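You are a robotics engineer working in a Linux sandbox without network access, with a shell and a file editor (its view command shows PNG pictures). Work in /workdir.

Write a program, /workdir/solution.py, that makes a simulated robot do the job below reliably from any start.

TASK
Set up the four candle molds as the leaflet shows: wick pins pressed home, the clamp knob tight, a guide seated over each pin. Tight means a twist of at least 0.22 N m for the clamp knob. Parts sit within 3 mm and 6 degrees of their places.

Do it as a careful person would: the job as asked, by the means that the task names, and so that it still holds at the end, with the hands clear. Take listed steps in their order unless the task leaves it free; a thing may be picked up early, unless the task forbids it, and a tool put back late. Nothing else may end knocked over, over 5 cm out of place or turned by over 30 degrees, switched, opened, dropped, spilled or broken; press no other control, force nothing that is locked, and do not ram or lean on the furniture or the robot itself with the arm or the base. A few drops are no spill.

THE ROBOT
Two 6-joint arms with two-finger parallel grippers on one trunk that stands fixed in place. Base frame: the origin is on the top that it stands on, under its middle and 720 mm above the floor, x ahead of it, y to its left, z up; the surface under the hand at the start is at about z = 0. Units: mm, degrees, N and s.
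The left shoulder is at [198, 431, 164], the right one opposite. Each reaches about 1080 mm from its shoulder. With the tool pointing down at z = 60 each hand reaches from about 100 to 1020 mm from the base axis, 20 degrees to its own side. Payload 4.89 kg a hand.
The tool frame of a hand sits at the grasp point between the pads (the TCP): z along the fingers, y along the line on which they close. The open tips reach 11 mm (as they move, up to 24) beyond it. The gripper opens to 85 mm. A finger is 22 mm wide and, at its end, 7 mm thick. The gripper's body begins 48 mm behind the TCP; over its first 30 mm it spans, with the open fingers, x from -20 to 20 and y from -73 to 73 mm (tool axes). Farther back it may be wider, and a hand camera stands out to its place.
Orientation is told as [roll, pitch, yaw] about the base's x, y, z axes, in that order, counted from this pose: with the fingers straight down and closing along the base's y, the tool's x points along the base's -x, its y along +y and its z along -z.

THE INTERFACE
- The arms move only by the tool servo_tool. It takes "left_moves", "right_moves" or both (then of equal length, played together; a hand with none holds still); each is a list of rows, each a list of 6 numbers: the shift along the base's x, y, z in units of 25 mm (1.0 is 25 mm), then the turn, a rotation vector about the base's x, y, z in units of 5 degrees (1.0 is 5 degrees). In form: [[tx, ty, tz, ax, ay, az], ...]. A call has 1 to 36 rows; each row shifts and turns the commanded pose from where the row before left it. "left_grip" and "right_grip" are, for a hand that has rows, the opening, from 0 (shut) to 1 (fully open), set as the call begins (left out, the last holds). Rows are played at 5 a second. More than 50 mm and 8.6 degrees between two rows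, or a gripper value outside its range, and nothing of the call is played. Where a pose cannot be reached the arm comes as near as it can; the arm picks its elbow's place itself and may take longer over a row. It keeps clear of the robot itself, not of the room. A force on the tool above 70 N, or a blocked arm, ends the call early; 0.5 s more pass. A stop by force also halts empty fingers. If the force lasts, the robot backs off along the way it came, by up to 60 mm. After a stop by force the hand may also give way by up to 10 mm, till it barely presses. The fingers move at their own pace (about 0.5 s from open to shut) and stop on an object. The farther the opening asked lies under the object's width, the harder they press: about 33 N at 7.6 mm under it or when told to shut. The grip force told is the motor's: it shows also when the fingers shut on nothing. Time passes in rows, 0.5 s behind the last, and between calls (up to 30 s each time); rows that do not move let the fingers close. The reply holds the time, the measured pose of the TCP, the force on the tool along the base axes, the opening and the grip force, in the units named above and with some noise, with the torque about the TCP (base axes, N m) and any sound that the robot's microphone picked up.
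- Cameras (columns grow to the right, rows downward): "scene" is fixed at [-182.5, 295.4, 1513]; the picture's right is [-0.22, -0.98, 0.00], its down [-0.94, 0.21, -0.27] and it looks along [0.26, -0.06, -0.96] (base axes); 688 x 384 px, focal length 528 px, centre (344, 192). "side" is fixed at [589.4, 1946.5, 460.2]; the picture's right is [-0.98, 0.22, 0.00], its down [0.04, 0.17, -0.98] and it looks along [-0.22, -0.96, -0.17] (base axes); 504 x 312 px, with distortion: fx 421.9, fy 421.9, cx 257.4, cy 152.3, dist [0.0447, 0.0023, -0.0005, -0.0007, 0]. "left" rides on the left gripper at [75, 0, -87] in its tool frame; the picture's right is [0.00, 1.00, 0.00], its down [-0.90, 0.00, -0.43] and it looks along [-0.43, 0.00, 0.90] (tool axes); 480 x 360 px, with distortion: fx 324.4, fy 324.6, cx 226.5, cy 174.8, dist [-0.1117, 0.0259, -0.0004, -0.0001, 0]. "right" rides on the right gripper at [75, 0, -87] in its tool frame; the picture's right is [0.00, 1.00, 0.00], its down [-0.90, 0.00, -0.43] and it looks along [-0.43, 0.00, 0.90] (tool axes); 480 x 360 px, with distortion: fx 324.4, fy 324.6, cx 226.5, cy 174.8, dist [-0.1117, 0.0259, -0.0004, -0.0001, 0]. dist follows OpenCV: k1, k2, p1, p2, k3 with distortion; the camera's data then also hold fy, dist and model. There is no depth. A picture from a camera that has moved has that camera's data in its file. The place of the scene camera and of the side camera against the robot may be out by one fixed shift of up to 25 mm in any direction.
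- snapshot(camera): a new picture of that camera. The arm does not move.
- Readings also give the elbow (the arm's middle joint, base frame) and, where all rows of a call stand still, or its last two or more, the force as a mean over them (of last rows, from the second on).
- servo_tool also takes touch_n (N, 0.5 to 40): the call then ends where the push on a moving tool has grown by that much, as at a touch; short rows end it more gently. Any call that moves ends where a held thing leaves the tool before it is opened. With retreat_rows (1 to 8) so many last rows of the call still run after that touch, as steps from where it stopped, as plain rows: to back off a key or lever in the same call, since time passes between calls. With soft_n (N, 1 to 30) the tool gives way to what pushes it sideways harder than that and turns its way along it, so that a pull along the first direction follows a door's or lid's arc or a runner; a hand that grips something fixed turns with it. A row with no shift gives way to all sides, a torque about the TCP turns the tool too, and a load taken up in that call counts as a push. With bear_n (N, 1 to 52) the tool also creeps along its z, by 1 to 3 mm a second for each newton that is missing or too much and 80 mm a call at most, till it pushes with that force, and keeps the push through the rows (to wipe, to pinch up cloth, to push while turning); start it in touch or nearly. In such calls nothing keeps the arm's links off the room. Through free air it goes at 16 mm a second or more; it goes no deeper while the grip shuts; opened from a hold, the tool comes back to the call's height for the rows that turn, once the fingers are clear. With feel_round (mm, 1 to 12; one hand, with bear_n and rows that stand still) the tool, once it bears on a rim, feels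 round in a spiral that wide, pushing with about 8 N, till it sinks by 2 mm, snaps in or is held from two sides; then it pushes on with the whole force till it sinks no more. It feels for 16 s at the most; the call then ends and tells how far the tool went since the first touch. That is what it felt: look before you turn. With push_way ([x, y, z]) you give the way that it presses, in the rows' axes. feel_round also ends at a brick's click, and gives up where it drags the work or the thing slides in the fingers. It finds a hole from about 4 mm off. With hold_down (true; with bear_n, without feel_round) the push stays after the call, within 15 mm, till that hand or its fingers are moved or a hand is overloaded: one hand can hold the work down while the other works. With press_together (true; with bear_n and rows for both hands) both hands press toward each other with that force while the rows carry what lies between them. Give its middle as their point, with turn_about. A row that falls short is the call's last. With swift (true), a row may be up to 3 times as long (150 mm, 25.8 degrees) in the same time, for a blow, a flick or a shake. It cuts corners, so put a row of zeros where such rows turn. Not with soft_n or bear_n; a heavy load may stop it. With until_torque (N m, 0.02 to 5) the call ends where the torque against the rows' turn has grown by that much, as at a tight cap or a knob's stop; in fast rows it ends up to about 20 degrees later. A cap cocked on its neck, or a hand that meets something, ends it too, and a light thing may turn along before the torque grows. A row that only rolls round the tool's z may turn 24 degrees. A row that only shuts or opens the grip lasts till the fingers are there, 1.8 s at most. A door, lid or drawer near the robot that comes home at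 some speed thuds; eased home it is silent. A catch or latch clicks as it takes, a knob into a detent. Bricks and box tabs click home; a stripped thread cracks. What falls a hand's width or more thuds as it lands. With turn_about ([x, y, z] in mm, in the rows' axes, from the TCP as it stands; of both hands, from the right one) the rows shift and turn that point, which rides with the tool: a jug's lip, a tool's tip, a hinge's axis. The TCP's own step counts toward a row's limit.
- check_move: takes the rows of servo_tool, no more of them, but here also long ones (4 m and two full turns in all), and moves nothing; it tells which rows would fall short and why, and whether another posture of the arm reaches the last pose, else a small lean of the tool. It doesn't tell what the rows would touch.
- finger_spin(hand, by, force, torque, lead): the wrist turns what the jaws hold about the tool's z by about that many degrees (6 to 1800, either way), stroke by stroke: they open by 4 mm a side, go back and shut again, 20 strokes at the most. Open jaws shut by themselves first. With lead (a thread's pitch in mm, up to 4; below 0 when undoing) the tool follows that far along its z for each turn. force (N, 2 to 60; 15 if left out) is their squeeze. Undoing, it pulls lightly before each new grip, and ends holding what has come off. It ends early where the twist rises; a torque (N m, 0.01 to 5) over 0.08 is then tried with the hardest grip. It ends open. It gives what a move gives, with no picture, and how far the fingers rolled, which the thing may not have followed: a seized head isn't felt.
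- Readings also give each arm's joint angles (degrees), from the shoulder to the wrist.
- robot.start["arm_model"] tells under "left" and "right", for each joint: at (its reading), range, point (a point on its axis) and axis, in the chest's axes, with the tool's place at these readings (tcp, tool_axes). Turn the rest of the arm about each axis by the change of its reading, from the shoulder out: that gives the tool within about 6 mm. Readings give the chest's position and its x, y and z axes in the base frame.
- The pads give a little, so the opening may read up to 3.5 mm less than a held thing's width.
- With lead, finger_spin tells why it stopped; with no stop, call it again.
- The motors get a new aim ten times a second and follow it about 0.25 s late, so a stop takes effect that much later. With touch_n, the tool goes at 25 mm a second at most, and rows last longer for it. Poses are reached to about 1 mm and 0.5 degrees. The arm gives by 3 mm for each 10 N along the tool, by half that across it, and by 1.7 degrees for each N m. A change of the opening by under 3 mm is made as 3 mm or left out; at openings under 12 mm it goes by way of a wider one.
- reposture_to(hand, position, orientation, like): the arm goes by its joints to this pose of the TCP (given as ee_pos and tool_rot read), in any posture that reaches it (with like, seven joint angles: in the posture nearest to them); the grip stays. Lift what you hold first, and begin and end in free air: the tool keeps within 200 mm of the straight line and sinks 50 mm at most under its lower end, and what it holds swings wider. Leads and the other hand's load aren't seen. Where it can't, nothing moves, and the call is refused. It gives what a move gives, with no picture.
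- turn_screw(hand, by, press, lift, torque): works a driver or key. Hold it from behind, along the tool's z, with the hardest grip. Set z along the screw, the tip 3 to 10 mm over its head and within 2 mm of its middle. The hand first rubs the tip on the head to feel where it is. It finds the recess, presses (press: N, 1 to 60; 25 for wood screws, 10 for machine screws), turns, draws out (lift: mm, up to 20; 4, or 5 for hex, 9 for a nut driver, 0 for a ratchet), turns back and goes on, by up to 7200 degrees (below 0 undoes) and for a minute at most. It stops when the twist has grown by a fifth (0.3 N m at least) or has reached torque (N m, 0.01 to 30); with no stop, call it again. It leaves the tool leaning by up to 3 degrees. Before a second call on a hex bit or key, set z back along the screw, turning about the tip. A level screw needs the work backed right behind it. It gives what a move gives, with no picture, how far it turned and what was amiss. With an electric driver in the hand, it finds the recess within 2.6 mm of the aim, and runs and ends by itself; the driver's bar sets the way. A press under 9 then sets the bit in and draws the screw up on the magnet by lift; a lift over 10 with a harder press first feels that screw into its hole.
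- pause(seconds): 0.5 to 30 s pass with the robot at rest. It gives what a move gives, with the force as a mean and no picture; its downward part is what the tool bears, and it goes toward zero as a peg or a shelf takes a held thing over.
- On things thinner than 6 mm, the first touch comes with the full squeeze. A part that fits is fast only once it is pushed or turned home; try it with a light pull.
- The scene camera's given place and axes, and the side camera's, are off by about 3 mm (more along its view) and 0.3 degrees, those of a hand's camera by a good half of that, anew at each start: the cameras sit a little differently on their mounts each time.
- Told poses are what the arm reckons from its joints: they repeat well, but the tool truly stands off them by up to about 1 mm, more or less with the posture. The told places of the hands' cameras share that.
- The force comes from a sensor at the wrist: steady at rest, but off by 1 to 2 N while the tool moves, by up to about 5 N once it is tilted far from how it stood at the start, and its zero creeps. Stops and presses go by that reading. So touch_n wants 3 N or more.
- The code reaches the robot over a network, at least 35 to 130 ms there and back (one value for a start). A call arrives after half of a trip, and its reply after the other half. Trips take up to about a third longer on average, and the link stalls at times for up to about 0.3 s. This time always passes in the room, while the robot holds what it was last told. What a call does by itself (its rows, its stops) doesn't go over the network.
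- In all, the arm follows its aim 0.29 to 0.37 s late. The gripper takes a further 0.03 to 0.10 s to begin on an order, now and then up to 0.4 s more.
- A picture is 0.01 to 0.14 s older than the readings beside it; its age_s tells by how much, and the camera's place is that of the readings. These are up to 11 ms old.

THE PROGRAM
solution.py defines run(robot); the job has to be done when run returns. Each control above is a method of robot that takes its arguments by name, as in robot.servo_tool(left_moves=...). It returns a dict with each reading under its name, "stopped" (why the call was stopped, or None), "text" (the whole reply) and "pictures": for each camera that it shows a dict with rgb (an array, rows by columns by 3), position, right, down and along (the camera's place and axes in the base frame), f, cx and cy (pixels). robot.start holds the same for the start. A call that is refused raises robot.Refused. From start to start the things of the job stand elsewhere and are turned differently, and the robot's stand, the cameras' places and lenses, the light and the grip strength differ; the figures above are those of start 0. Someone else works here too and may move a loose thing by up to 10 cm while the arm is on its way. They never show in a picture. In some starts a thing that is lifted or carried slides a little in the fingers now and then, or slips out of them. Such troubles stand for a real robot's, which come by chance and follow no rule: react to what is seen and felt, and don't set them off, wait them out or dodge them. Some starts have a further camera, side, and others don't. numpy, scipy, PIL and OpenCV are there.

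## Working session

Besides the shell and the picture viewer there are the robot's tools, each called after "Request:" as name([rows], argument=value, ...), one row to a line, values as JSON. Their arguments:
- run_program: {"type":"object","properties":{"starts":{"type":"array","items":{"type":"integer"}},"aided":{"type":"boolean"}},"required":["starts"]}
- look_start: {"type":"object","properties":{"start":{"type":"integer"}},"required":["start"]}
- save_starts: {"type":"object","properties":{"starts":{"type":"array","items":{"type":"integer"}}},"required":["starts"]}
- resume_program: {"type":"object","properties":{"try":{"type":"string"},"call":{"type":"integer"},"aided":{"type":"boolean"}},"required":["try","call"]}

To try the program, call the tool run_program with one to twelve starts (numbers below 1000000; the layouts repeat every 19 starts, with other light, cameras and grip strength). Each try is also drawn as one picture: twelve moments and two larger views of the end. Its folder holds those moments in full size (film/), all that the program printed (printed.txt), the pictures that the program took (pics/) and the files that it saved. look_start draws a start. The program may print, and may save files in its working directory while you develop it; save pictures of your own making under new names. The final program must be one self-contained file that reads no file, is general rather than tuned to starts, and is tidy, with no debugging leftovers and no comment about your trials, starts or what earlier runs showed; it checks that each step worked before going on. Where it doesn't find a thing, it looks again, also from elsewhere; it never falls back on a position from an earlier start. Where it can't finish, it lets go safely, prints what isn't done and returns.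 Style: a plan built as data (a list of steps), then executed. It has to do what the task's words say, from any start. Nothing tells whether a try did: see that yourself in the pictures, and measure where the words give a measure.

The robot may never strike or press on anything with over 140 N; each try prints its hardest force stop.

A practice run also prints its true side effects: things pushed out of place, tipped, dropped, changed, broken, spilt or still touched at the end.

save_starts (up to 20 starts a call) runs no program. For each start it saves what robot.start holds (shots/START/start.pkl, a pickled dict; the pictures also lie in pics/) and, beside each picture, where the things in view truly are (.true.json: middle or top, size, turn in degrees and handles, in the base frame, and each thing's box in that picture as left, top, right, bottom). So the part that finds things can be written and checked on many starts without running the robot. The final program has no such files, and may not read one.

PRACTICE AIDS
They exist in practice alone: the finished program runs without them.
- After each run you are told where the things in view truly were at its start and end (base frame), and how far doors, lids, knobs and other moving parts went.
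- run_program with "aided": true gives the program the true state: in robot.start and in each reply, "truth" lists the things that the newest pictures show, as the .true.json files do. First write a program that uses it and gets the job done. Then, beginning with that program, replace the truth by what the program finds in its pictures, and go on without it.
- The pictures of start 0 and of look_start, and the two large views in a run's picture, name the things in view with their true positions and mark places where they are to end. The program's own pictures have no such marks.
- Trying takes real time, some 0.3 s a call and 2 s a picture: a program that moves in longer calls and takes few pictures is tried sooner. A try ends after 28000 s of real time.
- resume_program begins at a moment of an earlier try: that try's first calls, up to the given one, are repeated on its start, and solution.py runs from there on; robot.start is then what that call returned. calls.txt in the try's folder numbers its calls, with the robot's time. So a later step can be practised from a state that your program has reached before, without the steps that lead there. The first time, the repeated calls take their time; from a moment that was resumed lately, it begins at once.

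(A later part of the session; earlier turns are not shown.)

```bash
cd /workdir; cat src/00_geometry* src/10_kin* src/20_vision*
```

```text
# ---------------------------------------------------------------------------
# Geometry. Poses are 4 x 4 matrices in mm; angles are in degrees.
# ---------------------------------------------------------------------------

UP = np.array([0.0, 0.0, 1.0])
TOOL_DOWN = np.diag([-1.0, 1.0, -1.0, 1.0])


def shift(x=0.0, y=0.0, z=0.0):
    pose = np.eye(4)
    pose[:3, 3] = x, y, z
    return pose


def turn(x=0.0, y=0.0, z=0.0):
    """The pose turned by the rotation vector (x, y, z)."""
    pose = np.eye(4)
    pose[:3, :3] = cv2.Rodrigues(np.radians([x, y, z], dtype=float))[0]
    return pose


def inverse(pose):
    return np.linalg.inv(pose)


def apply(pose, points):
    return np.asarray(points, float) @ pose[:3, :3].T + pose[:3, 3]


def place_of(pose):
    return pose[..., :3, 3]


def yaw_of(pose):
    return np.degrees(np.arctan2(pose[1, 0], pose[0, 0]))


def tilt_of(pose):
    return np.degrees(np.arccos(np.clip(pose[2, 2], -1.0, 1.0)))


def rotation_between(start, end):
    """The rotation vector, in base axes, that leads from one pose to another."""
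    return Rotation.from_matrix(end[:3, :3] @ start[:3, :3].T).as_rotvec(degrees=True)


def wrap(angle, period=360.0):
    return (angle + period / 2) % period - period / 2


def length(vector):
    return np.linalg.norm(vector, axis=-1)


def apart(first, second):
    """The level distance between two poses."""
    return float(length((place_of(first) - place_of(second))[:2]))


def aligned(pose, like, period):
    """The pose turned about its z by the multiple of a period, or by any angle if that is 0, that is most like another."""
    off = inverse(pose) @ like
    angle = np.degrees(np.arctan2(off[1, 0] - off[0, 1], off[0, 0] + off[1, 1]))
    return pose @ turn(z=angle - wrap(angle, period) if period else angle)


def misfit(pose, place, period):
    """How far a pose is from a place: across, along the place's z, in tilt and in the turn that shows."""
    off = inverse(place) @ aligned(pose, place, period)
    return np.array([length(off[:2, 3]), abs(off[2, 3]), tilt_of(off), abs(yaw_of(off))])


def tool_at(x, y, z, yaw=0.0, lean=0.0):
    """A tool pose; lean swings the tool about the line on which the fingers close."""
    return shift(x, y, z) @ turn(z=yaw) @ turn(y=lean) @ TOOL_DOWN


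def straight(start, end):
    """A leg: the function that gives the poses at shares of the way, here of the straight one."""
    offset, rotation = place_of(end) - place_of(start), rotation_between(start, end)

    def leg(shares):
        poses = np.tile(np.eye(4), (len(shares), 1, 1))
        poses[:, :3, :3] = Rotation.from_rotvec(np.outer(shares, rotation), degrees=True).as_matrix() @ start[:3, :3]
        poses[:, :3, 3] = place_of(start) + np.outer(shares, offset)
        return poses
    return leg


def along(leg, step, swing, eased=False):
    """Poses on a leg, both ends included, no more than step and swing apart."""
    probe = leg(np.linspace(0.0, 1.0, 13))
    cosines = (np.einsum("nij,nij->n", probe[1:, :3, :3], probe[:-1, :3, :3]) - 1) / 2
    effort = 12 * max(length(np.diff(place_of(probe), axis=0)).max() / step,
                      np.degrees(np.arccos(np.clip(cosines.min(), -1, 1))) / swing)
    shares = np.linspace(0.0, 1.0, max(1, int(np.ceil(effort * (1.5 if eased else 1.0)))) + 1)
    return leg(shares * shares * (3 - 2 * shares) if eased else shares)


def circle(radius, z, x=0.0, y=0.0, corners=40):
    angle = np.arange(corners) * 2 * np.pi / corners
    return np.c_[x + radius * np.cos(angle), y + radius * np.sin(angle), np.full(corners, float(z))]


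def drum(radius, low, high, top_radius=None, x=0.0, y=0.0):
    return np.r_[circle(radius, low, x, y), circle(top_radius or radius, high, x, y)]


def brick(xs, ys, zs):
    return np.array([(x, y, z) for z in zs for x in xs for y in ys], float)


def beads(start, end, radius, count):
    """A row of spheres (x, y, z, radius)."""
    return np.c_[np.linspace(start, end, count), np.full(count, float(radius))]


@dataclass
class Block:
    """An obstacle: a box around its pose's origin, widened in its own x and y by a radius."""
    pose: np.ndarray
    half: tuple
    radius: float = 0.0

    @property
    def corners(self):
        return apply(self.pose, brick((-1, 1), (-1, 1), (-1, 1)) * np.add(self.half, (self.radius, self.radius, 0)))


def block(pose, xs, ys, zs, radius=0.0):
    spans = np.array([xs, ys, zs], float)
    return Block(pose @ shift(*spans.mean(1)), tuple((spans[:, 1] - spans[:, 0]) / 2), radius)


def post(pose, radius, low, high):
    return block(pose, (0, 0), (0, 0), (low, high), radius)


def gap_to_blocks(spheres, blocks, horizon=60.0):
    """The least distance between spheres (..., 4) and blocks, up to the horizon."""
    spheres = spheres.reshape(-1, 4)
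    least = horizon
    for item in blocks:
        extent = np.abs(item.pose[:3, :3]) @ (np.array(item.half) + [item.radius, item.radius, 0.0])
        near = spheres[spheres[:, 2] - spheres[:, 3] < item.pose[2, 3] + extent[2] + least]
        near = near[(np.abs(near[:, :2] - item.pose[:2, 3]) - near[:, 3:] < extent[:2] + least).all(1)]
        if len(near):
            out = np.abs((near[:, :3] - item.pose[:3, 3]) @ item.pose[:3, :3]) - item.half
            side = length(np.maximum(out[:, :2], 0)) + np.minimum(out[:, :2].max(1), 0) - item.radius
            both = np.c_[side, out[:, 2]]
            gaps = length(np.maximum(both, 0)) + np.minimum(both.max(1), 0) - near[:, 3]
            least = min(least, gaps.min())
            if least < 0:
                break
    return least


def gap_between(first, second):
    """The least distance between two sets of spheres (poses, n, 4), pose by pose."""
    ones, others = first[..., :3], second[..., :3]
    squares = (ones ** 2).sum(-1)[:, :, None] + (others ** 2).sum(-1)[:, None] - 2 * ones @ others.swapaxes(1, 2)
    return ((np.sqrt(np.abs(squares)) - second[:, None, :, 3]).min(2) - first[..., 3]).min()


# ---------------------------------------------------------------------------
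# The arms. A posture is (heading, reach, height, pitch, roll, twist): the
# first joint, the wrist's place in the arm's plane, the tool's lean within
# and out of that plane, and the last joint. The left arm mirrors the right.
# ---------------------------------------------------------------------------

UPPER_ARM, FOREARM, WRIST_ASIDE, WRIST_AHEAD, WRIST_TO_TCP = 425.0, 392.0, 134.0, 100.0, 242.0
JOINT_RANGES = np.array([(-165, -90, 20, -60, -62, -171), (165, 107, 161, 265, 62, 171)])
FULL_OPENING = 85.0


def tip_depth(opening):
    """How far the finger tips reach beyond the TCP at this opening."""
    return float(np.sqrt(57.0 ** 2 - (opening / 2 - 5.0) ** 2)) - 32.5


def hand_spheres(opening):
    """Spheres in the tool frame that cover the fingers, the gripper's body and its camera."""
    tip, inner = tip_depth(opening), opening / 2
    rows = [beads((0, 0, -128), (0, 0, -100), 41, 2), beads((0, -24, -70), (0, 24, -70), 25, 3),
            beads((82, 0, -103), (82, 0, -103), 27, 1), beads((45, 0, -128), (62, 0, -118), 15, 2)]
    for side in (-1, 1):
        for out, back, radius, count in ((3.5, 3.5, 4, 4), (5, 12, 5, 3), (7, 22, 7.5, 2), (9, 34, 9, 2),
                                         (11, 46, 12, 2), (22, 52, 10, 2)):
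            edge = (11 if back < 40 else 17) - radius + 0.5
            y = side * (inner + out)
            rows.append(beads((-edge, y, tip - back), (edge, y, tip - back), radius, count))
        knuckle = side * (44 + 0.18 * opening)
        rows.append(beads((-7, knuckle, -62), (7, knuckle, -62), 16, 2))
        rows.append(beads((-5, knuckle * 0.9, -84), (5, knuckle * 0.9, -84), 17, 2))
    return np.vstack(rows)


def carried(poses, spheres):
    """Spheres given in the tool frame, at each of the tool poses."""
    centres = np.einsum("nij,kj->nki", poses[:, :3, :3], spheres[:, :3]) + poses[:, None, :3, 3]
    return np.concatenate([centres, np.broadcast_to(spheres[:, 3:], centres.shape[:2] + (1,))], 2)


class Kinematics:
    def __init__(self, shoulder):
        self.shoulder = np.array(shoulder, float)
        self.mirror = np.array([1.0, -np.sign(shoulder[1]), 1.0])

    def postures(self, poses):
        """The postures for tool poses; NaN where the wrist is too near the first axis."""
        poses = np.reshape(poses, (-1, 4, 4))
        tool_x, tool_z = poses[:, :3, 0] * self.mirror, poses[:, :3, 2] * self.mirror
        wrist = (place_of(poses) - self.shoulder) * self.mirror - WRIST_TO_TCP * tool_z
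        square = (wrist[:, :2] ** 2).sum(1) - WRIST_ASIDE ** 2
        reach = np.sqrt(np.where(square > 0, square, np.nan))
        heading = np.arctan2(wrist[:, 1], wrist[:, 0]) - np.arctan2(WRIST_ASIDE, reach)
        ahead, aside = self._plane(heading)
        link = np.cross(tool_z, aside)
        link /= length(link)[:, None]
        pitch = np.arctan2(-link[:, 2], (link * ahead).sum(1))
        roll = -np.arcsin(np.clip((tool_z * aside).sum(1), -1, 1))
        twist = np.arctan2((tool_x * np.cross(link, tool_z)).sum(1), -(tool_x * link).sum(1))
        return np.c_[wrap(np.degrees(heading)), reach, wrist[:, 2], np.degrees(np.c_[pitch, roll, twist])]

    @staticmethod
    def _plane(heading):
        cos, sin = np.cos(heading), np.sin(heading)
        return np.c_[cos, sin, 0 * cos], np.c_[-sin, cos, 0 * cos]

    def _frames(self, postures):
        heading, pitch, roll, twist = np.radians(postures[:, [0, 3, 4, 5]]).T[:, :, None]
        ahead, aside = self._plane(heading[:, 0])
        link = np.cos(pitch) * ahead - np.sin(pitch) * UP
        tool_z = -np.cos(roll) * (np.sin(pitch) * ahead + np.cos(pitch) * UP) - np.sin(roll) * aside
        tool_x = -np.cos(twist) * link + np.sin(twist) * np.cross(link, tool_z)
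        wrist = postures[:, 1:2] * ahead + postures[:, 2:3] * UP + WRIST_ASIDE * aside
        return ahead, aside, link, tool_x, tool_z, wrist

    def poses(self, postures):
        _, _, _, tool_x, tool_z, wrist = self._frames(np.reshape(postures, (-1, 6)))
        poses = np.tile(np.eye(4), (len(wrist), 1, 1))
        poses[:, :3, 0], poses[:, :3, 2] = tool_x * self.mirror, tool_z * self.mirror
        poses[:, :3, 1] = np.cross(poses[:, :3, 2], poses[:, :3, 0])
        poses[:, :3, 3] = (wrist + WRIST_TO_TCP * tool_z) * self.mirror + self.shoulder
        return poses

    def links(self, postures, checked=True):
        """Spheres (postures, n, 4) on the column, upper arm, forearm and wrist; None beyond the joints."""
        postures = np.reshape(postures, (-1, 6))
        if not np.isfinite(postures).all():
            return None
        ahead, aside, link, _, tool_z, wrist = self._frames(postures)
        end = wrist - WRIST_AHEAD * link - WRIST_ASIDE * aside
        out, high = (end * ahead).sum(1), end[:, 2]
        bend = np.arccos(np.clip((out ** 2 + high ** 2 - UPPER_ARM ** 2 - FOREARM ** 2)
                                 / (2 * UPPER_ARM * FOREARM), -1, 1))
        lift = np.arctan2(out, high) - np.arctan2(FOREARM * np.sin(bend), UPPER_ARM + FOREARM * np.cos(bend))
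        joints = np.c_[postures[:, 0], np.degrees(np.c_[lift, bend, lift + bend]), postures[:, 4:]]
        joints[:, 3] -= postures[:, 3]
        if checked and ((joints < JOINT_RANGES[0]) | (joints > JOINT_RANGES[1])).any():
            return None
        elbow = UPPER_ARM * (np.sin(lift)[:, None] * ahead + np.cos(lift)[:, None] * UP)
        zero = 0 * elbow

        def rod(start, stop, radius, count):
            centres = np.linspace(start, stop, count, axis=1) * self.mirror + self.shoulder
            return np.concatenate([centres, np.full(centres.shape[:2] + (1,), float(radius))], 2)

        return {
            "column": rod(zero - 130 * UP, zero + 15 * UP, 62, 5),
            "upper arm": np.concatenate([rod(75 * aside, 156 * aside, 62, 3),
                                         rod(138 * aside, elbow + 138 * aside, 51, 11)[:, 1:-1],
                                         rod(elbow + 15 * aside, elbow + 145 * aside, 62, 4)], 1),
            "forearm": rod(elbow + 7 * aside, end + 7 * aside, 42, 11)[:, 1:],
            "wrist": np.concatenate([rod(end - 15 * aside, end + 100 * aside, 42, 4),
                                     rod(wrist - 115 * link, wrist - 35 * link, 42, 3),
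                                     rod(wrist - 15 * tool_z, wrist + 75 * tool_z, 42, 3)], 1)}


# ---------------------------------------------------------------------------
# Pictures, and fitting a shape's edges to them.
# ---------------------------------------------------------------------------

# Weights on a picture's colours, once these are divided by the table's colour.
CHANNELS = {"dark": (-1 / 3, -1 / 3, -1 / 3), "light": (1 / 3, 1 / 3, 1 / 3), "either": (1 / 3, 1 / 3, 1 / 3),
            "red": (1, -1, 0), "yellow": (0.5, 0.5, -1), "green": (-1, 1, 0), "wood": (1, 0, -1),
            "slate": (-2.3, -0.3, 2), "paper": (0, 0, 1), "shaded": (1 / 9, 1 / 9, 1 / 9)}


def ramp(values, start, end):
    return np.clip((values - start) / (end - start), 0.0, 1.0)


def coolness(red, blue, light):
    """How much bluer than the table a pixel is, beyond what glare makes it."""
    return blue - red - 0.1 * ramp(light, 1.0, 1.3)


def thinness(light):
    """How much a pixel stands out as part of a thin line, dark or bright."""
    closed, opened = (cv2.morphologyEx(light, way, np.ones((9, 9), np.uint8)) for way in (cv2.MORPH_CLOSE, cv2.MORPH_OPEN))
    return (closed - opened) / (closed + 0.3)


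# How much a pixel looks like a material, from its red and blue tints and its brightness.
MATERIALS = {
    "table": lambda red, blue, light: (ramp(np.hypot(red, blue), 0.2, 0.14) * ramp(light, 0.3, 0.45)
                                       * ramp(coolness(red, blue, light), 0.07, 0.02)),
    "red": lambda red, blue, light: ramp(red, 0.42, 0.62),
    "yellow": lambda red, blue, light: ramp(blue + 1.5 * red, -0.14, -0.28) * ramp(red, -0.2, -0.1),
    "green": lambda red, blue, light: ramp(red, -0.22, -0.38) * ramp(blue, 0.05, -0.05),
    "slate": lambda red, blue, light: ramp(blue - red, 0.2, 0.32) * ramp(blue, 0.05, 0.12),
    "black": lambda red, blue, light: ramp(light, 0.52, 0.38) * ramp(abs(red), 0.4, 0.3),
    "wood": lambda red, blue, light: ramp(red - blue, 0.22, 0.36) * ramp(abs(blue + 1.5 * red - 0.2), 0.45, 0.3),
    "metal": lambda red, blue, light: (ramp(coolness(red, blue, light), 0.02, 0.07)
                                       * ramp(blue - red, 0.34, 0.24) * ramp(light, 0.3, 0.45)),
    "hollow": lambda red, blue, light: ramp(light, 0.8, 0.5) * ramp(abs(blue - red), 0.36, 0.24),
    "tubing": lambda *colour: np.maximum(MATERIALS["metal"](*colour), MATERIALS["hollow"](*colour)),
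    "wire": lambda red, blue, light: ramp(thinness(light), 0.06, 0.14),
    "paper": lambda red, blue, light: ramp(blue - red, 0.035, 0.08) * ramp(light, 0.55, 0.7)}


def camera_pose(picture):
    left, _, right = np.linalg.svd(np.array([picture["right"], picture["down"], picture["along"]], float).T)
< truncated lines 325-345 >
...ar) > 50 else tint
    return tint


class View:
    """A picture with its camera, its colours taken against the table's."""

    def __init__(self, picture, tint, mount=np.eye(4)):
        self.pose = camera_pose(picture) @ mount
        self.focal = np.array([picture["f"], picture.get("fy", picture["f"])], float)
        self.centre = np.array([picture["cx"], picture["cy"]], float)
        self.distortion = np.array(picture.get("dist", np.zeros(5)), float)
        colours = picture["rgb"].astype(np.float32) / (170 * np.exp([tint[0], 0, tint[1]])).astype(np.float32)
        coarse = cv2.blur(colours, (3, 3))[::3, ::3]
        table = coarse.mean(2)[(length(tints_of(coarse)) < 0.06) & (coarse.mean(2) > 0.45)]
        self.colours = colours / np.float32(np.percentile(table, 60) if len(table) > 200 else 1.0)
        self.size = np.array(colours.shape[1::-1])
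        self.blind = np.zeros(colours.shape[:2], np.uint8)      # where the robot is in the way
        self.depth = np.full(colours.shape[:2], np.inf)         # of the things known to be in it
        self.surface = None                                     # the points of them or the table that it shows
        self.materials = {}

    @property
    def eye(self):
        return place_of(self.pose)

    def channel(self, name):
        return self.colours @ np.array(CHANNELS[name], np.float32)

    def material(self, name):
        if name not in self.materials:
            colours = cv2.GaussianBlur(self.colours, (0, 0), 0.7)
            self.materials[name] = MATERIALS[name](*np.moveaxis(tints_of(colours), 2, 0), colours.mean(2))
        return self.materials[name]

    def local(self, points):
        return (np.asarray(points, float) - self.eye) @ self.pose[:3, :3]

    def lens(self, local):
        """Pixels of points in the camera's frame; what is far outside the field stays outside."""
        flat = local[..., :2] / np.maximum(local[..., 2:], 1e-3)
        flat = flat / np.maximum(length(flat)[..., None] / 3.0, 1.0)
        x, y = flat[..., 0], flat[..., 1]
        k1, k2, p1, p2, k3 = self.distortion
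        r = np.minimum(x * x + y * y, 2.0)
        gain = 1 + r * (k1 + r * (k2 + r * k3))
        return np.stack([x * gain + 2 * p1 * x * y + p2 * (r + 2 * x * x),
                         y * gain + p1 * (r + 2 * y * y) + 2 * p2 * x * y], -1) * self.focal + self.centre

    def pixels(self, points):
        return self.lens(self.local(points))

    def rays(self):
        """The direction of each pixel in the base frame, one unit deep."""
        matrix = np.array([[self.focal[0], 0, self.centre[0]], [0, self.focal[1], self.centre[1]], [0, 0, 1]])
        pixels = np.indices(self.blind.shape, float)[::-1].reshape(2, -1).T.copy()
        flat = cv2.undistortPoints(pixels[:, None], matrix, self.distortion)[:, 0]
        return (np.c_[flat, np.ones(len(flat))] @ self.pose[:3, :3].T).reshape(*self.blind.shape, 3)

    def sample(self, image, points, border=3):
        """An image's values where it shows these points, and which of them it does show."""
        local = self.local(points)
        pixels = self.lens(local)
        inside = ((pixels >= border) & (pixels < self.size - 1 - border)).all(-1)
        columns, rows = np.moveaxis(np.clip(pixels, 0, self.size - 1).round().astype(int), -1, 0)
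        in_front = (local[..., 2] > 0) & (local[..., 2] < self.depth[rows, columns] + 4)
        return image[rows, columns], inside & in_front & (self.blind[rows, columns] == 0)

    def sees(self, points, border=3):
        return self.sample(self.blind, points, border)[1]

    def read(self, image, pixels):
        """An image's values at pixels (rows, columns, 2), between its own."""
        return cv2.remap(image, pixels.astype(np.float32), None, cv2.INTER_CUBIC, borderMode=cv2.BORDER_REPLICATE)

    def silhouette(self, bodies, grow=0):
        """The mask of convex bodies, each given by its corners in the base frame."""
        mask = np.zeros_like(self.blind)
        for corners in bodies:
            local = self.local(corners)
            local = local[local[:, 2] > 10]
            if len(local) >= 3:
                flat = np.c_[local[:, :2] / local[:, 2:], np.ones(len(local))]
                hull = flat[cv2.convexHull(flat[:, :2].astype(np.float32), returnPoints=False)[:, 0]]
                outline = np.linspace(hull, np.roll(hull, -1, 0), 6, endpoint=False, axis=1).reshape(-1, 3)
                cv2.fillPoly(mask, [np.round(self.lens(outline) * 8).astype(np.int32)], 1, shift=3)
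        return cv2.dilate(mask, np.ones((2 * grow + 1,) * 2, np.uint8)) if grow else mask

    def without(self, mask):
        """The same picture with more of it left out."""
        view = copy.copy(self)
        view.blind = self.blind | mask
        return view

    def among(self, solids):
        """The same picture, knowing that these solids, each given with its pose, stand in it."""
        view, rays = copy.copy(self), self.rays()
        depth = np.full(self.blind.shape, np.inf)
        for solid, pose in solids:
            covered = self.silhouette([apply(pose, solid.corners)]) > 0
            eye, points = (apply(inverse(pose), points) for points in (self.eye, self.eye + rays[covered]))
            depth[covered] = np.minimum(depth[covered], solid.entered(eye, points, 0))
        view.surface = self.eye + rays * np.minimum(depth, self.eye[2] / np.maximum(-rays[..., 2], 0.05))[..., None]
        view.depth = cv2.erode(depth, np.ones((5, 5), np.uint8))
        return view


class Solid:
    """A convex body; its outline stands out in the channel, or it only hides things."""

    def __init__(self, corners, channel=None):
        self.corners, self.channel = np.asarray(corners, float), channel
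        self.planes = np.unique(ConvexHull(self.corners).equations.round(5), axis=0)

    def entered(self, eye, points, inset):
        """How far along the rays from the eye to the points the body begins; inf where they miss it."""
        room = -(self.planes[:, :3] @ eye + self.planes[:, 3] + inset)
        slope = (points - eye) @ self.planes[:, :3].T
        share = room / np.where(np.abs(slope) < 1e-9, 1e-9, slope)
        first = np.where(slope < 0, share, -np.inf).max(1)
        return np.where(first < np.where(slope >= 0, share, np.inf).min(1), first, np.inf)


@dataclass
class Rim:
    """A level circle whose inside stands out in a channel, or only where it is seen through the bore's other end."""
    radius: float
    centre: tuple
    channel: str
    other_end: float = None

    @property
    def corners(self):
        return circle(self.radius, self.centre[2], *self.centre[:2])

    def in_sight(self, eye, points):
        if self.other_end is None:
            return np.ones(len(points), bool)
        crossing = eye + (points - eye) * (self.other_end - eye[2]) / (self.centre[2] - eye[2])
        return length(crossing[:, :2] - self.centre[:2]) < self.radius


def bore(radius, x, y, low, high, channel):
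    return [Rim(radius, (x, y, low), channel, high), Rim(radius, (x, y, high), channel, low)]


@dataclass
class Shape:
    solids: list
    rims: list = field(default_factory=list)

    def __add__(self, other):
        return Shape(self.solids + other.solids, self.rims + other.rims)

    def moved(self, pose):
        """The shape at a pose; for its rims' sake, that has to be an upright one."""
        rise = pose[2, 3]
        return Shape([Solid(apply(pose, solid.corners), solid.channel) for solid in self.solids],
                     [Rim(rim.radius, apply(pose, rim.centre), rim.channel, rim.other_end and rim.other_end + rise)
                      for rim in self.rims])

    @property
    def corners(self):
        return np.vstack([solid.corners for solid in self.solids])

    @property
    def middle(self):
        return (self.corners.min(0) + self.corners.max(0)) / 2

    def hiding(self):
        """The shape without edges of its own."""
        return Shape([Solid(solid.corners) for solid in self.solids])

    def mask(self, pose, view, grow=3):
        """What it hides of a picture."""
        mask = view.silhouette([apply(pose, solid.corners) for solid in self.solids], grow)
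        bores = [rim for rim in self.rims if rim.other_end is not None]
        for ends in zip(bores[::2], bores[1::2]):
            through = np.minimum(*(view.silhouette([apply(pose, rim.corners)]) for rim in ends))
            mask &= 1 - cv2.erode(through, np.ones((2 * grow + 1,) * 2, np.uint8))
        return mask

    def edges(self, pose, view, spacing=3.0):
        """For each outline and rim: points on its visible stretches, their tangents (own frame), its channel."""
        eye = apply(inverse(pose), view.eye)
        for owner in [solid for solid in self.solids if solid.channel] + self.rims:
            corners, is_rim = owner.corners, isinstance(owner, Rim)
            local = view.local(apply(pose, corners))
            if local[:, 2].min() < 15:
                continue
            flat = (local[:, :2] / local[:, 2:] * view.focal).astype(np.float32)
            order = np.arange(len(flat)) if is_rim else cv2.convexHull(flat, returnPoints=False)[:, 0]
            if cv2.contourArea(flat[order], oriented=True) < 0:
                order = order[::-1]
            following = np.roll(order, -1)
            spans = length(flat[following] - flat[order]).astype(float)
            ends = np.cumsum(spans)
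            marks = np.arange(spacing / 2, ends[-1], max(spacing, ends[-1] / 400))
            side = np.searchsorted(ends, marks)
            tangents = (corners[following] - corners[order])[side]
            points = corners[following][side] - tangents * ((ends[side] - marks) / spans[side])[:, None]
            keep = owner.in_sight(eye, points) if is_rim else np.ones(len(points), bool)
            for solid in self.solids:
                if not is_rim and solid is not owner and solid.channel == owner.channel:
                    keep &= solid.entered(eye, points, -0.3) == np.inf
                elif solid is not owner and not (is_rim and owner.other_end is not None and solid.channel):
                    keep &= solid.entered(eye, points, 0.3) >= 0.999
            if keep.any():
                yield points[keep], tangents[keep], owner.channel


@dataclass
class Fit:
    pose: np.ndarray
    match: float            # the share of the visible edges that lie on the picture's edges
    seen: float             # the share of the edges that the pictures could show
    points: int             # how many points of them that is
    mount: np.ndarray       # the correction of the camera's place, where that was fitted too

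    @property
    def merit(self):
        return self.match * min(1.0, self.seen / 0.65)

    def good(self, match=0.6, seen=0.3):
        return self.match >= match and self.seen >= seen


def nearest_edges(shape, pose, view, reach):
    """Pairs the shape's edge points with the picture's edges within so many pixels across them."""
    found, total = [], 0
    steps = np.arange(-reach - 1.5, reach + 1.6, 0.5)
    for points, tangents, channel in shape.edges(pose, view):
        total += len(points)
        pixels, keep = view.pixels(apply(pose, points)), view.sees(apply(pose, points))
        if not keep.any():
            continue
        points, pixels = points[keep], pixels[keep]
        along = view.pixels(apply(pose, points + 1e-3 * tangents[keep])) - pixels
        along /= length(along)[:, None] + 1e-12
        outward = np.c_[along[:, 1], -along[:, 0]]
        image = view.channel(channel)
        across = pixels[:, None] + steps[:, None] * outward[:, None]
        profile = sum(view.read(image, across + aside * along[:, None]) for aside in (-1, 0, 1)) / 3
        drop = profile[:, :-2] - profile[:, 2:]
        drop = (drop[:, :-2] + 2 * drop[:, 1:-1] + drop[:, 2:]) / 4
        drop = np.abs(drop) if channel in ("either", "shaded") else drop
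        peaks = (drop[:, 1:-1] >= drop[:, :-2]) & (drop[:, 1:-1] >= drop[:, 2:])
        merit = peaks * drop[:, 1:-1] * np.exp(-0.5 * (steps[3:-3] / reach) ** 2)
        best, rows = merit.argmax(1) + 1, np.arange(len(points))
        before, peak, after = drop[rows, best - 1], drop[rows, best], drop[rows, best + 1]
        offset = steps[best + 2] + 0.25 * (before - after) / np.minimum(before - 2 * peak + after, -1e-6)
        weight = np.where(merit.max(1) > 0, np.clip((peak - 0.008) / 0.04, 0, 1), 0)
        found.append((points, pixels + outward * np.clip(offset, -reach, reach)[:, None], outward, weight))
    if not found:
        return np.zeros((0, 3)), np.zeros((0, 2)), np.zeros((0, 2)), np.zeros(0), total
    return (*map(np.concatenate, zip(*found)), total)


def fit_shape(shape, guess, views, slack, reaches=(8, 4, 2, 2), pivot=None, mount_slack=(0,) * 6):
    """Moves a shape till its edges lie on those of the pictures.

    slack says how far it may shift along and turn about the axes of pivot (by default the base's axes at
    the shape's origin); mount_slack the same for the camera on its mount.
    """
    pivot = shift(*place_of(guess)) if pivot is None else pivot
    relative = inverse(pivot) @ guess
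    spread = np.array([*slack, *mount_slack, 0.3], float)
    free = np.nonzero(spread)[0]
    values = np.zeros(13)

    def state(values):
        return (pivot @ shift(*values[:3]) @ turn(*values[3:6]) @ relative,
                shift(*values[6:9]) @ turn(*values[9:12]))

    def misses(values, pairs):
        pose, mount = state(values)
        return np.concatenate([
            ((view.lens(apply(inverse(view.pose @ mount) @ pose, points)) - edges) * outward).sum(1) + values[12]
            for view, (points, edges, outward, _, _) in zip(views, pairs)])

    for reach in reaches:
        pose, mount = state(values)
        remounted = [copy.copy(view) for view in views]
        for view in remounted:
            view.pose = view.pose @ mount
        pairs = [nearest_edges(shape, pose, view, reach) for view in remounted]
        strength = np.concatenate([pair[3] for pair in pairs])
        if strength.sum() < 5:
            return Fit(pose, 0.0, len(strength) / max(1, sum(pair[4] for pair in pairs)), len(strength), mount)
        miss = misses(values, pairs)
        slopes = np.stack([(misses(values + 0.01 * np.eye(13)[i], pairs) - miss) / 0.01 for i in free], 1)
        step = np.zeros(len(free))
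        for width in (1.0, 0.5, 0.3, 0.25, 0.25):
            weight = strength / (1 + ((miss + slopes @ step) / (reach * width)) ** 2)
            normal = slopes.T @ (slopes * weight[:, None]) + np.diag(spread[free] ** -2.0)
            step = -np.linalg.solve(normal, slopes.T @ (weight * miss) + values[free] / spread[free] ** 2)
        values[free] += step
    hits = (np.abs(misses(values, pairs)) < 1.0) & (strength > 0.15)
    pose, mount = state(values)
    return Fit(pose, float(hits.mean()), len(hits) / sum(pair[4] for pair in pairs), len(hits), mount)
```

```bash
cd /workdir; sed -n 38,75p src/20_vision*; cat src/30_parts* src/40_arms*
```

```text
    "hollow": lambda red, blue, light: ramp(light, 0.8, 0.5) * ramp(abs(blue - red), 0.36, 0.24),
    "tubing": lambda *colour: np.maximum(MATERIALS["metal"](*colour), MATERIALS["hollow"](*colour)),
    "wire": lambda red, blue, light: ramp(thinness(light), 0.06, 0.14),
    "paper": lambda red, blue, light: ramp(blue - red, 0.035, 0.08) * ramp(light, 0.55, 0.7)}


def camera_pose(picture):
    left, _, right = np.linalg.svd(np.array([picture["right"], picture["down"], picture["along"]], float).T)
    pose = shift(*picture["position"])
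    pose[:3, :3] = left @ right
    return pose


def tints_of(colours):
    """The logarithms of red and blue against green, which shade leaves alone."""
    return np.log((colours[..., ::2] + 0.02) / (colours[..., 1:2] + 0.02))


def table_tint(picture):
    """The commonest tint of the table's middle, which shows this camera's cast."""
    view = View(picture, (0.0, 0.0))
    points = brick(range(60, 480, 6), range(-480, 480, 6), (0,))
    columns, rows = view.pixels(points[view.sees(points)]).round().astype(int).T
    colours = cv2.blur(view.colours, (5, 5))[rows, columns]
    tints = tints_of(colours[colours.mean(1) > 0.6 * np.percentile(colours.mean(1), 75)])
    tint = np.median(tints, 0)
    for width in (0.1, 0.06, 0.04):
        near = tints[length(tints - tint) < width]
        tint = np.median(near, 0) if len(near) > 50 else tint
    return tint


class View:
    """A picture with its camera, its colours taken against the table's."""

    def __init__(self, picture, tint, mount=np.eye(4)):
        self.pose = camera_pose(picture) @ mount
        self.focal = np.array([picture["f"], picture.get("fy", picture["f"])], float)
# ---------------------------------------------------------------------------
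# The parts. Each one's frame lies in the middle of its underside.
# ---------------------------------------------------------------------------

POCKETS = [(42.0, 42.0), (-42.0, 42.0), (-42.0, -42.0), (42.0, -42.0)]
RACK_SLOTS = [shift(x, 0, 5) for x in (-60.0, -20.0, 20.0, 60.0)]
PIN_LENGTH, STUD_TOP = 115.0, 124.0
END_OVER_END = shift(z=PIN_LENGTH) @ turn(x=180)


def lobe(index):
    angle = np.radians(np.linspace(-14, 14, 7))
    radius = 17.15 + 1.45 * np.cos(6 * angle)
    line = np.r_[np.c_[radius * np.cos(angle), radius * np.sin(angle)], [(0.0, 0.0)]]
    return apply(turn(z=60 * index), np.r_[np.c_[line, np.full(8, 13.0)], np.c_[line, np.full(8, 26.0)]])


BASE = Shape([Solid(brick((-85, 85), (-85, 85), (17.9, 18)), "slate"), Solid(brick((-85, 85), (-85, 85), (0, 17.9))),
              Solid(drum(4.5, 18, STUD_TOP))])
OPEN_POCKETS = [Shape([], [Rim(27.6, (x, y, 18), "dark")]) for x, y in POCKETS]
SEAL = Shape([Solid(drum(27, 0, 14), "red"), Solid(drum(21.3, 14, 23, 19.8), "red")])
FALLEN_SEAL = SEAL + Shape([], [Rim(19.8, (0, 0, 23.01), "either"), Rim(3.0, (0, 0, 23.01), "dark")])
TUBE = Shape([Solid(drum(24, 0, 74.9)), Solid(drum(27, 60, 65), "either")], [Rim(21.8, (0, 0, 75), "dark")])
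FALLEN_TUBE = Shape([Solid(drum(24, 0.1, 74.9), "shaded"), Solid(drum(27, 60, 65), "shaded")],
                    [Rim(21.8, (0, 0, z), "dark") for z in (0, 75)])
PLATE = Shape([Solid(brick((-75, 75), (-75, 75), (0, 5)), "dark"), Solid(drum(13, 5, 23))],
              [rim for x, y in POCKETS for rim in bore(25, x, y, 0.01, 5, "light")])
KNOB = Shape([Solid(lobe(index), "green") for index in range(6)]
             + [Solid(drum(15.9, 13, 26), "green"), Solid(drum(11, 0, 13), "green")])
GUIDE = Shape([Solid(brick((-28, 28), (-6, 6), (7.5, 19)), "yellow"), Solid(drum(8, 7.5, 19), "yellow")],
              [Rim(2.3, (0, 0, 19.1), "dark")])
FALLEN_GUIDE = GUIDE + Shape([Solid(brick((x - 3, x + 3), (-6, 6), (0, 7.5)), "yellow") for x in (-18, 18)])
RACK = Shape([Solid(brick((-80, 80), (-25, 25), (0, 5)), "wood"), Solid(brick((-80, 80), (-15, 15), (5, 35)), "wood")])
PIN = Shape([Solid(drum(2, 0, PIN_LENGTH), "either")])


def finger_bodies(opening):
    """Convex bodies in the tool frame that cover the fingers as the hand's camera sees them."""
    tip, inner, knuckle = tip_depth(opening), opening / 2, 44 + 0.18 * opening
    pad = brick((-11, 11.5), (inner, inner + 8), (tip - 38, tip))
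    heel = np.r_[brick((-11, 12), (inner + 4, inner + 11), (tip - 9,)),
                 brick((-14, 14.5), (inner, inner + 15), (tip - 38,))]
    links = np.r_[brick((-18, 19), (inner - 1, inner + 20), (tip - 38,)),
                  brick((-18, 19), (min(inner, 12) - 1, knuckle + 14), (-75,))]
    return [body * (1, side, 1) for body in (pad, heel, links) for side in (-1, 1)]


@dataclass(frozen=True)
class Hold:
    """A way to take a part: the pads close toward a point at a height on its axis, the tips a depth beyond it."""
    width: float
    squeeze: float          # the opening asked for
    height: float
    depth: float
    yaws: tuple             # of the tool, against the part
    leans: tuple = (0,)     # away from the part's top, to either side
    rolls: tuple = (0,)     # a quarter turn makes the fingers close along the part's axis

    def grasps(self):
        """The tool's poses in the part's frame."""
        leans, reach = sorted({*self.leans, *np.negative(self.leans)}), shift(z=self.depth - tip_depth(self.width))
        return np.array([tool_at(0, 0, self.height, yaw, lean) @ turn(x=roll) @ reach
                         for lean, yaw, roll in itertools.product(leans, self.yaws, self.rolls)])

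    @property
    def tips(self):
        """The corners of the closed finger tips in the tool frame."""
        return brick((-11, 11), (-self.width / 2 - 7, self.width / 2 + 7), (tip_depth(self.width),))


@dataclass(frozen=True)
class Mark:
    """A patch of a material that shows from above at a height: a rounded rectangle, perhaps with holes."""
    material: str
    height: float
    half: tuple
    radius: float = 0.0
    holes: tuple = ()       # (x, y, radius) each

    def zones(self, points):
        """Which of these level points lie on the patch, and which in a band around it."""
        out = np.abs(points) - self.half
        depth = length(np.maximum(out, 0)) + np.minimum(out.max(-1), 0) - self.radius
        inside = depth <= 0
        for x, y, radius in self.holes:
            inside &= length(points - (x, y)) > radius
        return inside, abs(depth - 6) < 3.5


@dataclass(frozen=True, eq=False)
class Rest:
    """A way in which a part lies on the table, and the marks by which it then shows."""
    marks: tuple
    period: float = 0.0     # the turn about the vertical after which it looks the same; 0 if it is round
    lookalikes: tuple = ()  # turns about the vertical that only a fit of the shape tells apart
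    attitude: np.ndarray = field(default_factory=lambda: np.eye(4))


@dataclass(frozen=True, eq=False)
class Kind:
    name: str
    count: int
    material: str
    shapes: tuple           # its edges when it stands upright, and then those for any other pose
    boxes: tuple            # the room it takes: (xs, ys, zs, radius) each
    rests: tuple            # the first is the upright one
    holds: tuple = ()       # the first is the one for fitting it

    @property
    def period(self):
        return self.rests[0].period

    @property
    def shape(self):
        return self.shapes[-1]

    def shape_at(self, pose):
        return self.shapes[0 if tilt_of(pose) < 15 else -1]

    def middle(self, pose):
        return apply(pose, self.shape.middle)

    def resting(self, up):
        """Its pose on a level spot when this direction of its own points up."""
        pose = np.eye(4)
        pose[:3, :3] = Rotation.align_vectors([UP], [up])[0].as_matrix()
        return shift(*-self.middle(pose)[:2], -(self.shape.corners @ up).min()) @ pose

    def blocks(self, pose):
        return [block(pose, *box) for box in self.boxes]

    def spheres(self, pose):
        """Small spheres that fill it, at this pose."""
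        points = []
        for xs, ys, zs, radius in self.boxes:
            spans = np.array([xs, ys, zs], float) + np.outer((radius, radius, 0), (-1, 1))
            grid = brick(*(np.linspace(low, high, 2 + int((high - low) / 20)) for low, high in spans))
            if radius:
                grid[:, :2] *= np.minimum(1, radius / np.maximum(length(grid[:, :2]), 1e-6))[:, None]
            points.append(grid)
        points = apply(pose, np.vstack(points))
        return np.c_[points, np.zeros(len(points))]


def round_box(radius, low, high):
    return (0, 0), (0, 0), (low, high), radius


def square_box(x, y, low, high):
    return (-x, x), (-y, y), (low, high), 0


ANY_YAW, BOSS_FLATS = tuple(range(0, 360, 15)), tuple(np.arange(0, 360, 22.5))
KNOB_FLATS, KNOB_LOBES = tuple(range(0, 360, 60)), tuple(range(30, 360, 60))
FROM_ABOVE, FROM_ASIDE, FROM_BELOW = (0, 15, 30, 45, 55, 65, 72), (45, 55, 65, 75, 90, 105), (120, 135, 150, 165, 180)
ENDWISE = (ANY_YAW, (0,), (-90, 90))
POCKET_HOLES = tuple((x, y, 27) for x, y in POCKETS)

base = Kind("mold base", 1, "slate", (BASE,), (square_box(85, 85, 0, 18), round_box(4.5, 18, STUD_TOP)),
            (Rest((Mark("slate", 18, (84, 84), 0, POCKET_HOLES),), 90),))
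rack = Kind("pin rack", 1, "wood", (RACK,), (square_box(80, 25, 0, 5), square_box(80, 15, 5, 35)),
            (Rest((Mark("wood", 20, (80, 22)),), 180),))
seal = Kind("rubber seal", 4, "red", (SEAL, FALLEN_SEAL), (round_box(27, 0, 14), round_box(21.3, 14, 23)),
            (Rest((Mark("red", 14, (0, 0), 26),)),),
            (Hold(53, 43, 14, 6, ANY_YAW), Hold(53, 43, 12, 6, ANY_YAW, FROM_ABOVE),
             Hold(53, 43, 7, 6, ANY_YAW, FROM_ASIDE[3:] + FROM_BELOW), Hold(23, 13, 11.5, 0, *ENDWISE)))
pin = Kind("wick pin", 4, "wire", (PIN,), (round_box(2, 0, PIN_LENGTH),), (Rest(()),),
           (Hold(4, 0, 69, 24.4, ANY_YAW),
            *(Hold(4, 0, height, 4, ANY_YAW, (30, *FROM_ASIDE, 115, 125, 135, 150)) for height in (57.5, 82, 33))))
tube = Kind("mold tube", 4, "tubing", (TUBE, FALLEN_TUBE), (round_box(24, 0, 75), round_box(27, 60, 65)),
            (Rest((Mark("hollow", 75, (0, 0), 20), Mark("metal", 71, (0, 0), 27, ((0, 0, 21),)))),
             Rest((Mark("metal", 30, (36, 23)),), 360, (180,), shift(-37.5, 0, 24) @ turn(y=87.2))),
            (Hold(54, 42, 62.5, 12, ANY_YAW), Hold(54, 42, 62.5, 12, ANY_YAW, FROM_ABOVE),
             Hold(48, 36, 33, 10, ANY_YAW, FROM_ASIDE + FROM_BELOW[:3]), Hold(48, 36, 12, 12, ANY_YAW, FROM_BELOW[3:]),
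             Hold(75, 63, 37.5, -8, *ENDWISE)))
plate = Kind("clamp plate", 1, "black", (PLATE,), (square_box(75, 75, 0, 5), round_box(13, 5, 23)),
             (Rest((Mark("black", 5, (74, 74), 0, POCKET_HOLES),), 90),),
             (Hold(24, 0, 15, 7.5, BOSS_FLATS), Hold(24, 0, 21, 5, BOSS_FLATS, FROM_ABOVE[1:4])))
knob = Kind("clamp knob", 1, "green", (KNOB,), (round_box(18.6, 13, 26), round_box(11, 0, 13)),
            (Rest((Mark("green", 21, (0, 0), 17),), 60, (20, -20)),),
            (Hold(34, 20, 20, 10, KNOB_FLATS), Hold(34, 20, 20, 8, KNOB_FLATS, FROM_ABOVE),
             Hold(37, 22, 20, 8, KNOB_LOBES, FROM_ABOVE + FROM_ASIDE + FROM_BELOW), Hold(26, 14, 13, 4, *ENDWISE)))
guide = Kind("pin guide", 4, "yellow", (GUIDE, FALLEN_GUIDE), (square_box(28, 8, 0, 19),),
             (Rest((Mark("yellow", 14, (27, 6.5)),), 180),),
             (Hold(56, 46, 13, 7, (90, 270)), Hold(56, 46, 14, 6, (90, 270), FROM_ABOVE + FROM_ASIDE + FROM_BELOW),
              Hold(16, 5, 14, 7, (0, 180), FROM_ABOVE + FROM_BELOW[3:]), Hold(11.5, 0, 13.25, 5, (0, 180), *ENDWISE[1:])))
KINDS = (base, rack, plate, seal, tube, knob, guide, pin)


@dataclass(eq=False)
class Thing:
    kind: Kind
    state: str = "lost"         # lost, loose, held or fitted
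    carrier: "Thing" = None     # the thing that it sits in and moves with
    relative: np.ndarray = None
    site: int = None            # the pocket that it is fitted in or over
    fast: bool = False          # whether it is pressed or screwed home

    @property
    def pose(self):
        """Where it is or, if it is lost, where it was last; None if it was never seen."""
        return self.relative if self.carrier is None else self.carrier.pose @ self.relative

    @property
    def shape(self):
        return self.kind.shape_at(self.pose)

    @property
    def middle(self):
        return self.kind.middle(self.pose)

    def put(self, state, pose, carrier=None, site=None):
        self.state, self.carrier, self.site = state, carrier, site
        self.relative = pose if carrier is None else inverse(carrier.pose) @ pose
# ---------------------------------------------------------------------------
# Moving one arm, and finding ways for it that keep clear of everything.
# ---------------------------------------------------------------------------

MAST = [post(np.eye(4), 48, 0, 60), block(np.eye(4), (-90, 65), (-25, 25), (70, 108)),
        block(shift(z=100) @ turn(y=-15), (-36, 36), (-36, 36), (0, 1000))]
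CRUISE_FLOOR = 160.0        # a travelling hand and its load clear the pins, even if the load slides
HUBS = (560, 420), (430, 520), (650, 520), (340, 460)   # reaches and heights of the wrist for detours
SELF_GAP = 41.0             # the arm keeps this far from its own column and upper arm


class Trouble(Exception):
    """A step did not go as it should."""


class Arm:
    def __init__(self, robot, name):
        self.robot, self.name = robot, name
        first_axis = robot.start["arm_model"][name]["point"][0]
        self.kinematics = Kinematics(np.add(first_axis, robot.start["chest position"]))
        self.snapped = False        # whether something was heard to snap home since it last took a thing
        self.note(robot.start)
        self.aim = self.pose
        self.tint = None            # of the table, as its camera shows it
        self.mount = np.eye(4)      # the correction of its camera's told place
        self.calibrated = False
        self.held = None            # the thing in its fingers
        self.hold = None            # the way in which it has taken that thing
        self.grip = np.eye(4)       # that thing's pose in the tool frame
        self.attitude = np.eye(4)   # the pose on a level spot in which it can put that thing down

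    def note(self, reply):
        def reading(key):
            return np.array(reply[f"{self.name}_{key}"], float)
        self.pose = shift(*reading("ee_pos"))
        self.pose[:3, :3] = Rotation.from_euler("xyz", reading("tool_rot"), degrees=True).as_matrix()
        self.pose = self.pose @ TOOL_DOWN
        self.opening = float(reading("grip_width"))
        self.force = reading("mean force" if f"{self.name}_mean force" in reply else "ft_force")
        self.snapped |= any(line.startswith("heard") and "snap" in line for line in reply["text"].splitlines())
        self.reply = reply

    def play(self, poses, opening=None, **options):
        """Sends the hand through the poses; returns why it was stopped, or None."""
        poses = list(poses)
        if opening is not None:
            options[f"{self.name}_grip"] = float(np.clip(opening / FULL_OPENING, 0.0, 1.0))
        for first in range(0, len(poses), 36):
            stretch = [self.aim] + poses[first:first + 36]
            rows = [np.r_[(place_of(end) - place_of(start)) / 25, rotation_between(start, end) / 5].round(5).tolist()
                    for start, end in zip(stretch, stretch[1:])]
            self.note(self.robot.servo_tool(**{f"{self.name}_moves": rows}, **options))
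            self.aim = self.pose if self.reply["stopped"] else stretch[-1]
            if self.reply["stopped"]: log("   stop", self.name, self.reply["stopped"][:90], self.opening, desc(self.pose @ TOOL_DOWN), self.force, self.reply["clock"])  #dev
            if "hear" in self.reply["text"] or "sound" in self.reply["text"]: log("   SOUND", [l for l in self.reply["text"].splitlines() if "hear" in l or "sound" in l], self.reply["clock"])  #dev
            self.check_load()
            if self.reply["stopped"]:
                return self.reply["stopped"]
        return None

    def check_load(self):
        """Notices a lost load; fingers that have closed to the opening asked for are empty."""
        if self.held and (self.opening < self.hold.squeeze + 1.0 or "left the tool" in (self.reply["stopped"] or "")):
            thing, self.held = self.held, None
            thing.put("lost", self.pose @ self.grip)
            raise Trouble(f"the {thing.kind.name} has left the {self.name} hand")

    def feel_to(self, pose, force, step=5.0):
        """Goes straight toward a pose until the hand meets a force; returns whether it did."""
        return bool(self.play(along(straight(self.aim, pose), step, 4)[1:], touch_n=force))

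    def settle(self, pose):
        """Takes out what the hand stands off a pose that it has been sent to, in free air."""
        for _ in range(3):
            off = place_of(pose) - place_of(self.pose)
            if length(off[:2]) < 0.6 and abs(off[2]) < 0.8 and length(rotation_between(self.pose, pose)) < 0.45:
                break
            self.aim = self.pose
            self.play([*along(straight(self.pose, pose), 10, 4)[1:], pose])
        self.aim = pose

    def stay(self, rows=2, opening=None, **options):
        return self.play([self.aim] * rows, opening, **options)

    def follow(self, legs, opening=None):
        """Runs along legs through free air, easing to a halt after each."""
        step, swing = (30.0, 6.0) if self.held else (42.0, 7.5)
        poses = []
        for leg in legs:
            stretch = along(leg, step, swing, eased=True)
            poses += [*stretch[1:], stretch[-1]]
        stopped = self.play(poses + (poses[-1:] or [self.aim] * 3), opening)
        if stopped:
            raise Trouble(f"the {self.name} arm was stopped: {stopped}")

    def spheres(self, poses, opening, load=None):
        """Groups of spheres on the arm at tool poses; None if it can't take them all."""
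        poses = np.reshape(poses, (-1, 4, 4))
        postures = self.kinematics.postures(poses)
        groups = self.kinematics.links(postures)
        if groups is None or (np.abs(np.diff(postures[:, 5])) > 180).any():
            return None
        groups["hand"] = carried(poses, hand_spheres(opening))
        groups["load"] = carried(poses, np.zeros((0, 4)) if load is None else load)
        return groups

    def body(self, pose):
        """All the spheres of the arm and its load at one pose."""
        postures = self.kinematics.postures(pose)
        parts = [*(self.kinematics.links(postures, checked=False)).values(),
                 carried(pose[None], hand_spheres(self.opening))]
        return np.concatenate(parts + ([carried(pose[None], self.load())] if self.held else []), 1)

    def column(self):
        """The spheres of the part of it that never moves."""
        return beads(self.kinematics.shoulder - 130 * UP, self.kinematics.shoulder + 15 * UP, 62, 5)[None]

    def load(self):
        return self.held.kind.spheres(self.grip) if self.held else None


class ImaginedArm(Arm):
    """A copy of an arm that moves in thought only."""

    def __init__(self, arm):
        vars(self).update(vars(arm))

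    def play(self, poses, opening=None, **options):
        self.pose = self.aim = list(poses)[-1]
        self.opening = self.opening if opening is None else opening


class Space:
    """What one arm has to keep clear of, with its fingers at an opening and a load in them."""

    def __init__(self, arm, blocks, other, opening, load):
        self.arm, self.blocks, self.other, self.opening, self.load = arm, blocks, other, opening, load

    def room(self, poses, near=False):
        """The room to spare at these poses. Near its work, the hand may come close and the load may touch."""
        groups = self.arm.spheres(poses, self.opening, self.load)
        if groups is None:
            return -np.inf
        hand, load = groups["hand"], groups["load"]
        front = np.concatenate([hand, groups["wrist"]], 1)
        limbs = np.concatenate([groups["upper arm"], groups["forearm"], groups["wrist"]], 1)
        trunk = np.concatenate([groups["column"], groups["upper arm"]], 1)
        tests = [lambda: 10 * (hand[..., 2] - hand[..., 3]).min(),
                 lambda: gap_to_blocks(hand, self.blocks) - (2 if near else 14),
                 lambda: gap_to_blocks(limbs, self.blocks) - 8,
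                 lambda: gap_to_blocks(np.concatenate([hand, limbs], 1), MAST) - 6,
                 lambda: gap_between(front, trunk) - SELF_GAP,
                 lambda: gap_between(groups["forearm"], groups["column"]) - SELF_GAP,
                 lambda: gap_between(np.concatenate([hand, load, limbs], 1), self.other) - SELF_GAP]
        if load.size:
            tests += [lambda: gap_between(load, trunk) - 8,
                      lambda: gap_to_blocks(load, MAST + ([] if near else self.blocks)) - (0 if near else 16)]
        least = np.inf
        for test in tests:
            least = min(least, test())
            if least < 0:
                break
        return least

    def passable(self, leg, near=False):
        poses = along(leg, 10.0 if near else 16.0, 5.0)
        return all(self.room(poses[::stride], near) >= 0 for stride in ((6, 1) if len(poses) > 18 else (1,)))

    def swing(self, start, end):
        """The leg on which the arm's posture changes evenly."""
        first, last = self.arm.kinematics.postures(np.array([start, end]))
        return lambda shares: self.arm.kinematics.poses(first + np.outer(shares, last - first))

    def exits(self, pose):
        """Ways from a pose up to cruising height, each as its corner poses."""
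        lowest = min((group[..., 2] - group[..., 3]).min() for group in
                     (carried(pose[None], spheres) for spheres in (hand_spheres(self.opening), self.load)
                      if spheres is not None))
        outward = (place_of(pose) - self.arm.kinematics.shoulder) * (1, 1, 0)
        back = -pose[:3, 2] / max(-pose[2, 2], 0.3)
        for extra in (0, 130, 250):
            rise = CRUISE_FLOOR + extra - lowest
            if rise < 3:
                yield [pose]
                continue
            yield [pose, shift(z=rise) @ pose]
            if pose[2, 2] > -0.95:
                yield [pose, shift(z=rise) @ aligned(shift(*place_of(pose)) @ TOOL_DOWN, pose, 0)]
            for clear in (60, 100):
                if clear < rise:
                    middle = shift(*clear * back) @ pose
                    yield [pose, middle, shift(*outward * 90 / length(outward) + (rise - clear) * UP) @ middle]

    def open_exits(self, pose, most=3):
        ways = (way for way in self.exits(pose)
                if self.room(way[-1], near=len(way) == 1) >= 0
                and all(self.passable(straight(a, b), near=True) for a, b in zip(way, way[1:])))
        return list(itertools.islice(ways, most))

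    def hubs(self, pose, most=4):
        """Upright poses high over the table to which the arm can swing from this one."""
        heading, *_, twist = self.arm.kinematics.postures(pose)[0]
        hubs = self.arm.kinematics.poses(np.array([(heading + aside, reach, height, 0, 0, twist)
                                                   for aside in (0, -25, 25, -50, 50) for reach, height in HUBS]))
        return list(itertools.islice((hub for hub in hubs if self.passable(self.swing(pose, hub))), most))

    def way(self, start, end):
        """Legs from one pose to another; None if no clear ones are found."""
        if apart(start, end) < 40 and length(rotation_between(start, end)) < 20:
            if self.passable(straight(start, end), near=True):
                return [straight(start, end)]
        escapes = (way for way in self.exits(start) if self.room(way[-1]) >= 0)
        ends = self.open_exits(start) or list(itertools.islice(escapes, 1)), self.open_exits(end)
        for by_hubs in (False, True):
            outs, backs = ([(way, [hub]) for way in ways for hub in self.hubs(way[-1])][:6] if by_hubs
                           else [(way, []) for way in ways] for ways in ends)
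            for first, last in sorted(itertools.product(range(len(outs)), range(len(backs))), key=sum):
                (out, out_hub), (back, back_hub) = outs[first], backs[last]
                stations = [out[-1], *out_hub, *back_hub, back[-1]]
                swings = [self.swing(a, b) for a, b in zip(stations, stations[1:])]
                if self.passable(swings[len(out_hub)]):
                    return ([straight(a, b) for a, b in zip(out, out[1:])] + swings
                            + [straight(a, b) for a, b in zip(back[::-1], back[-2::-1])])
        return None
```

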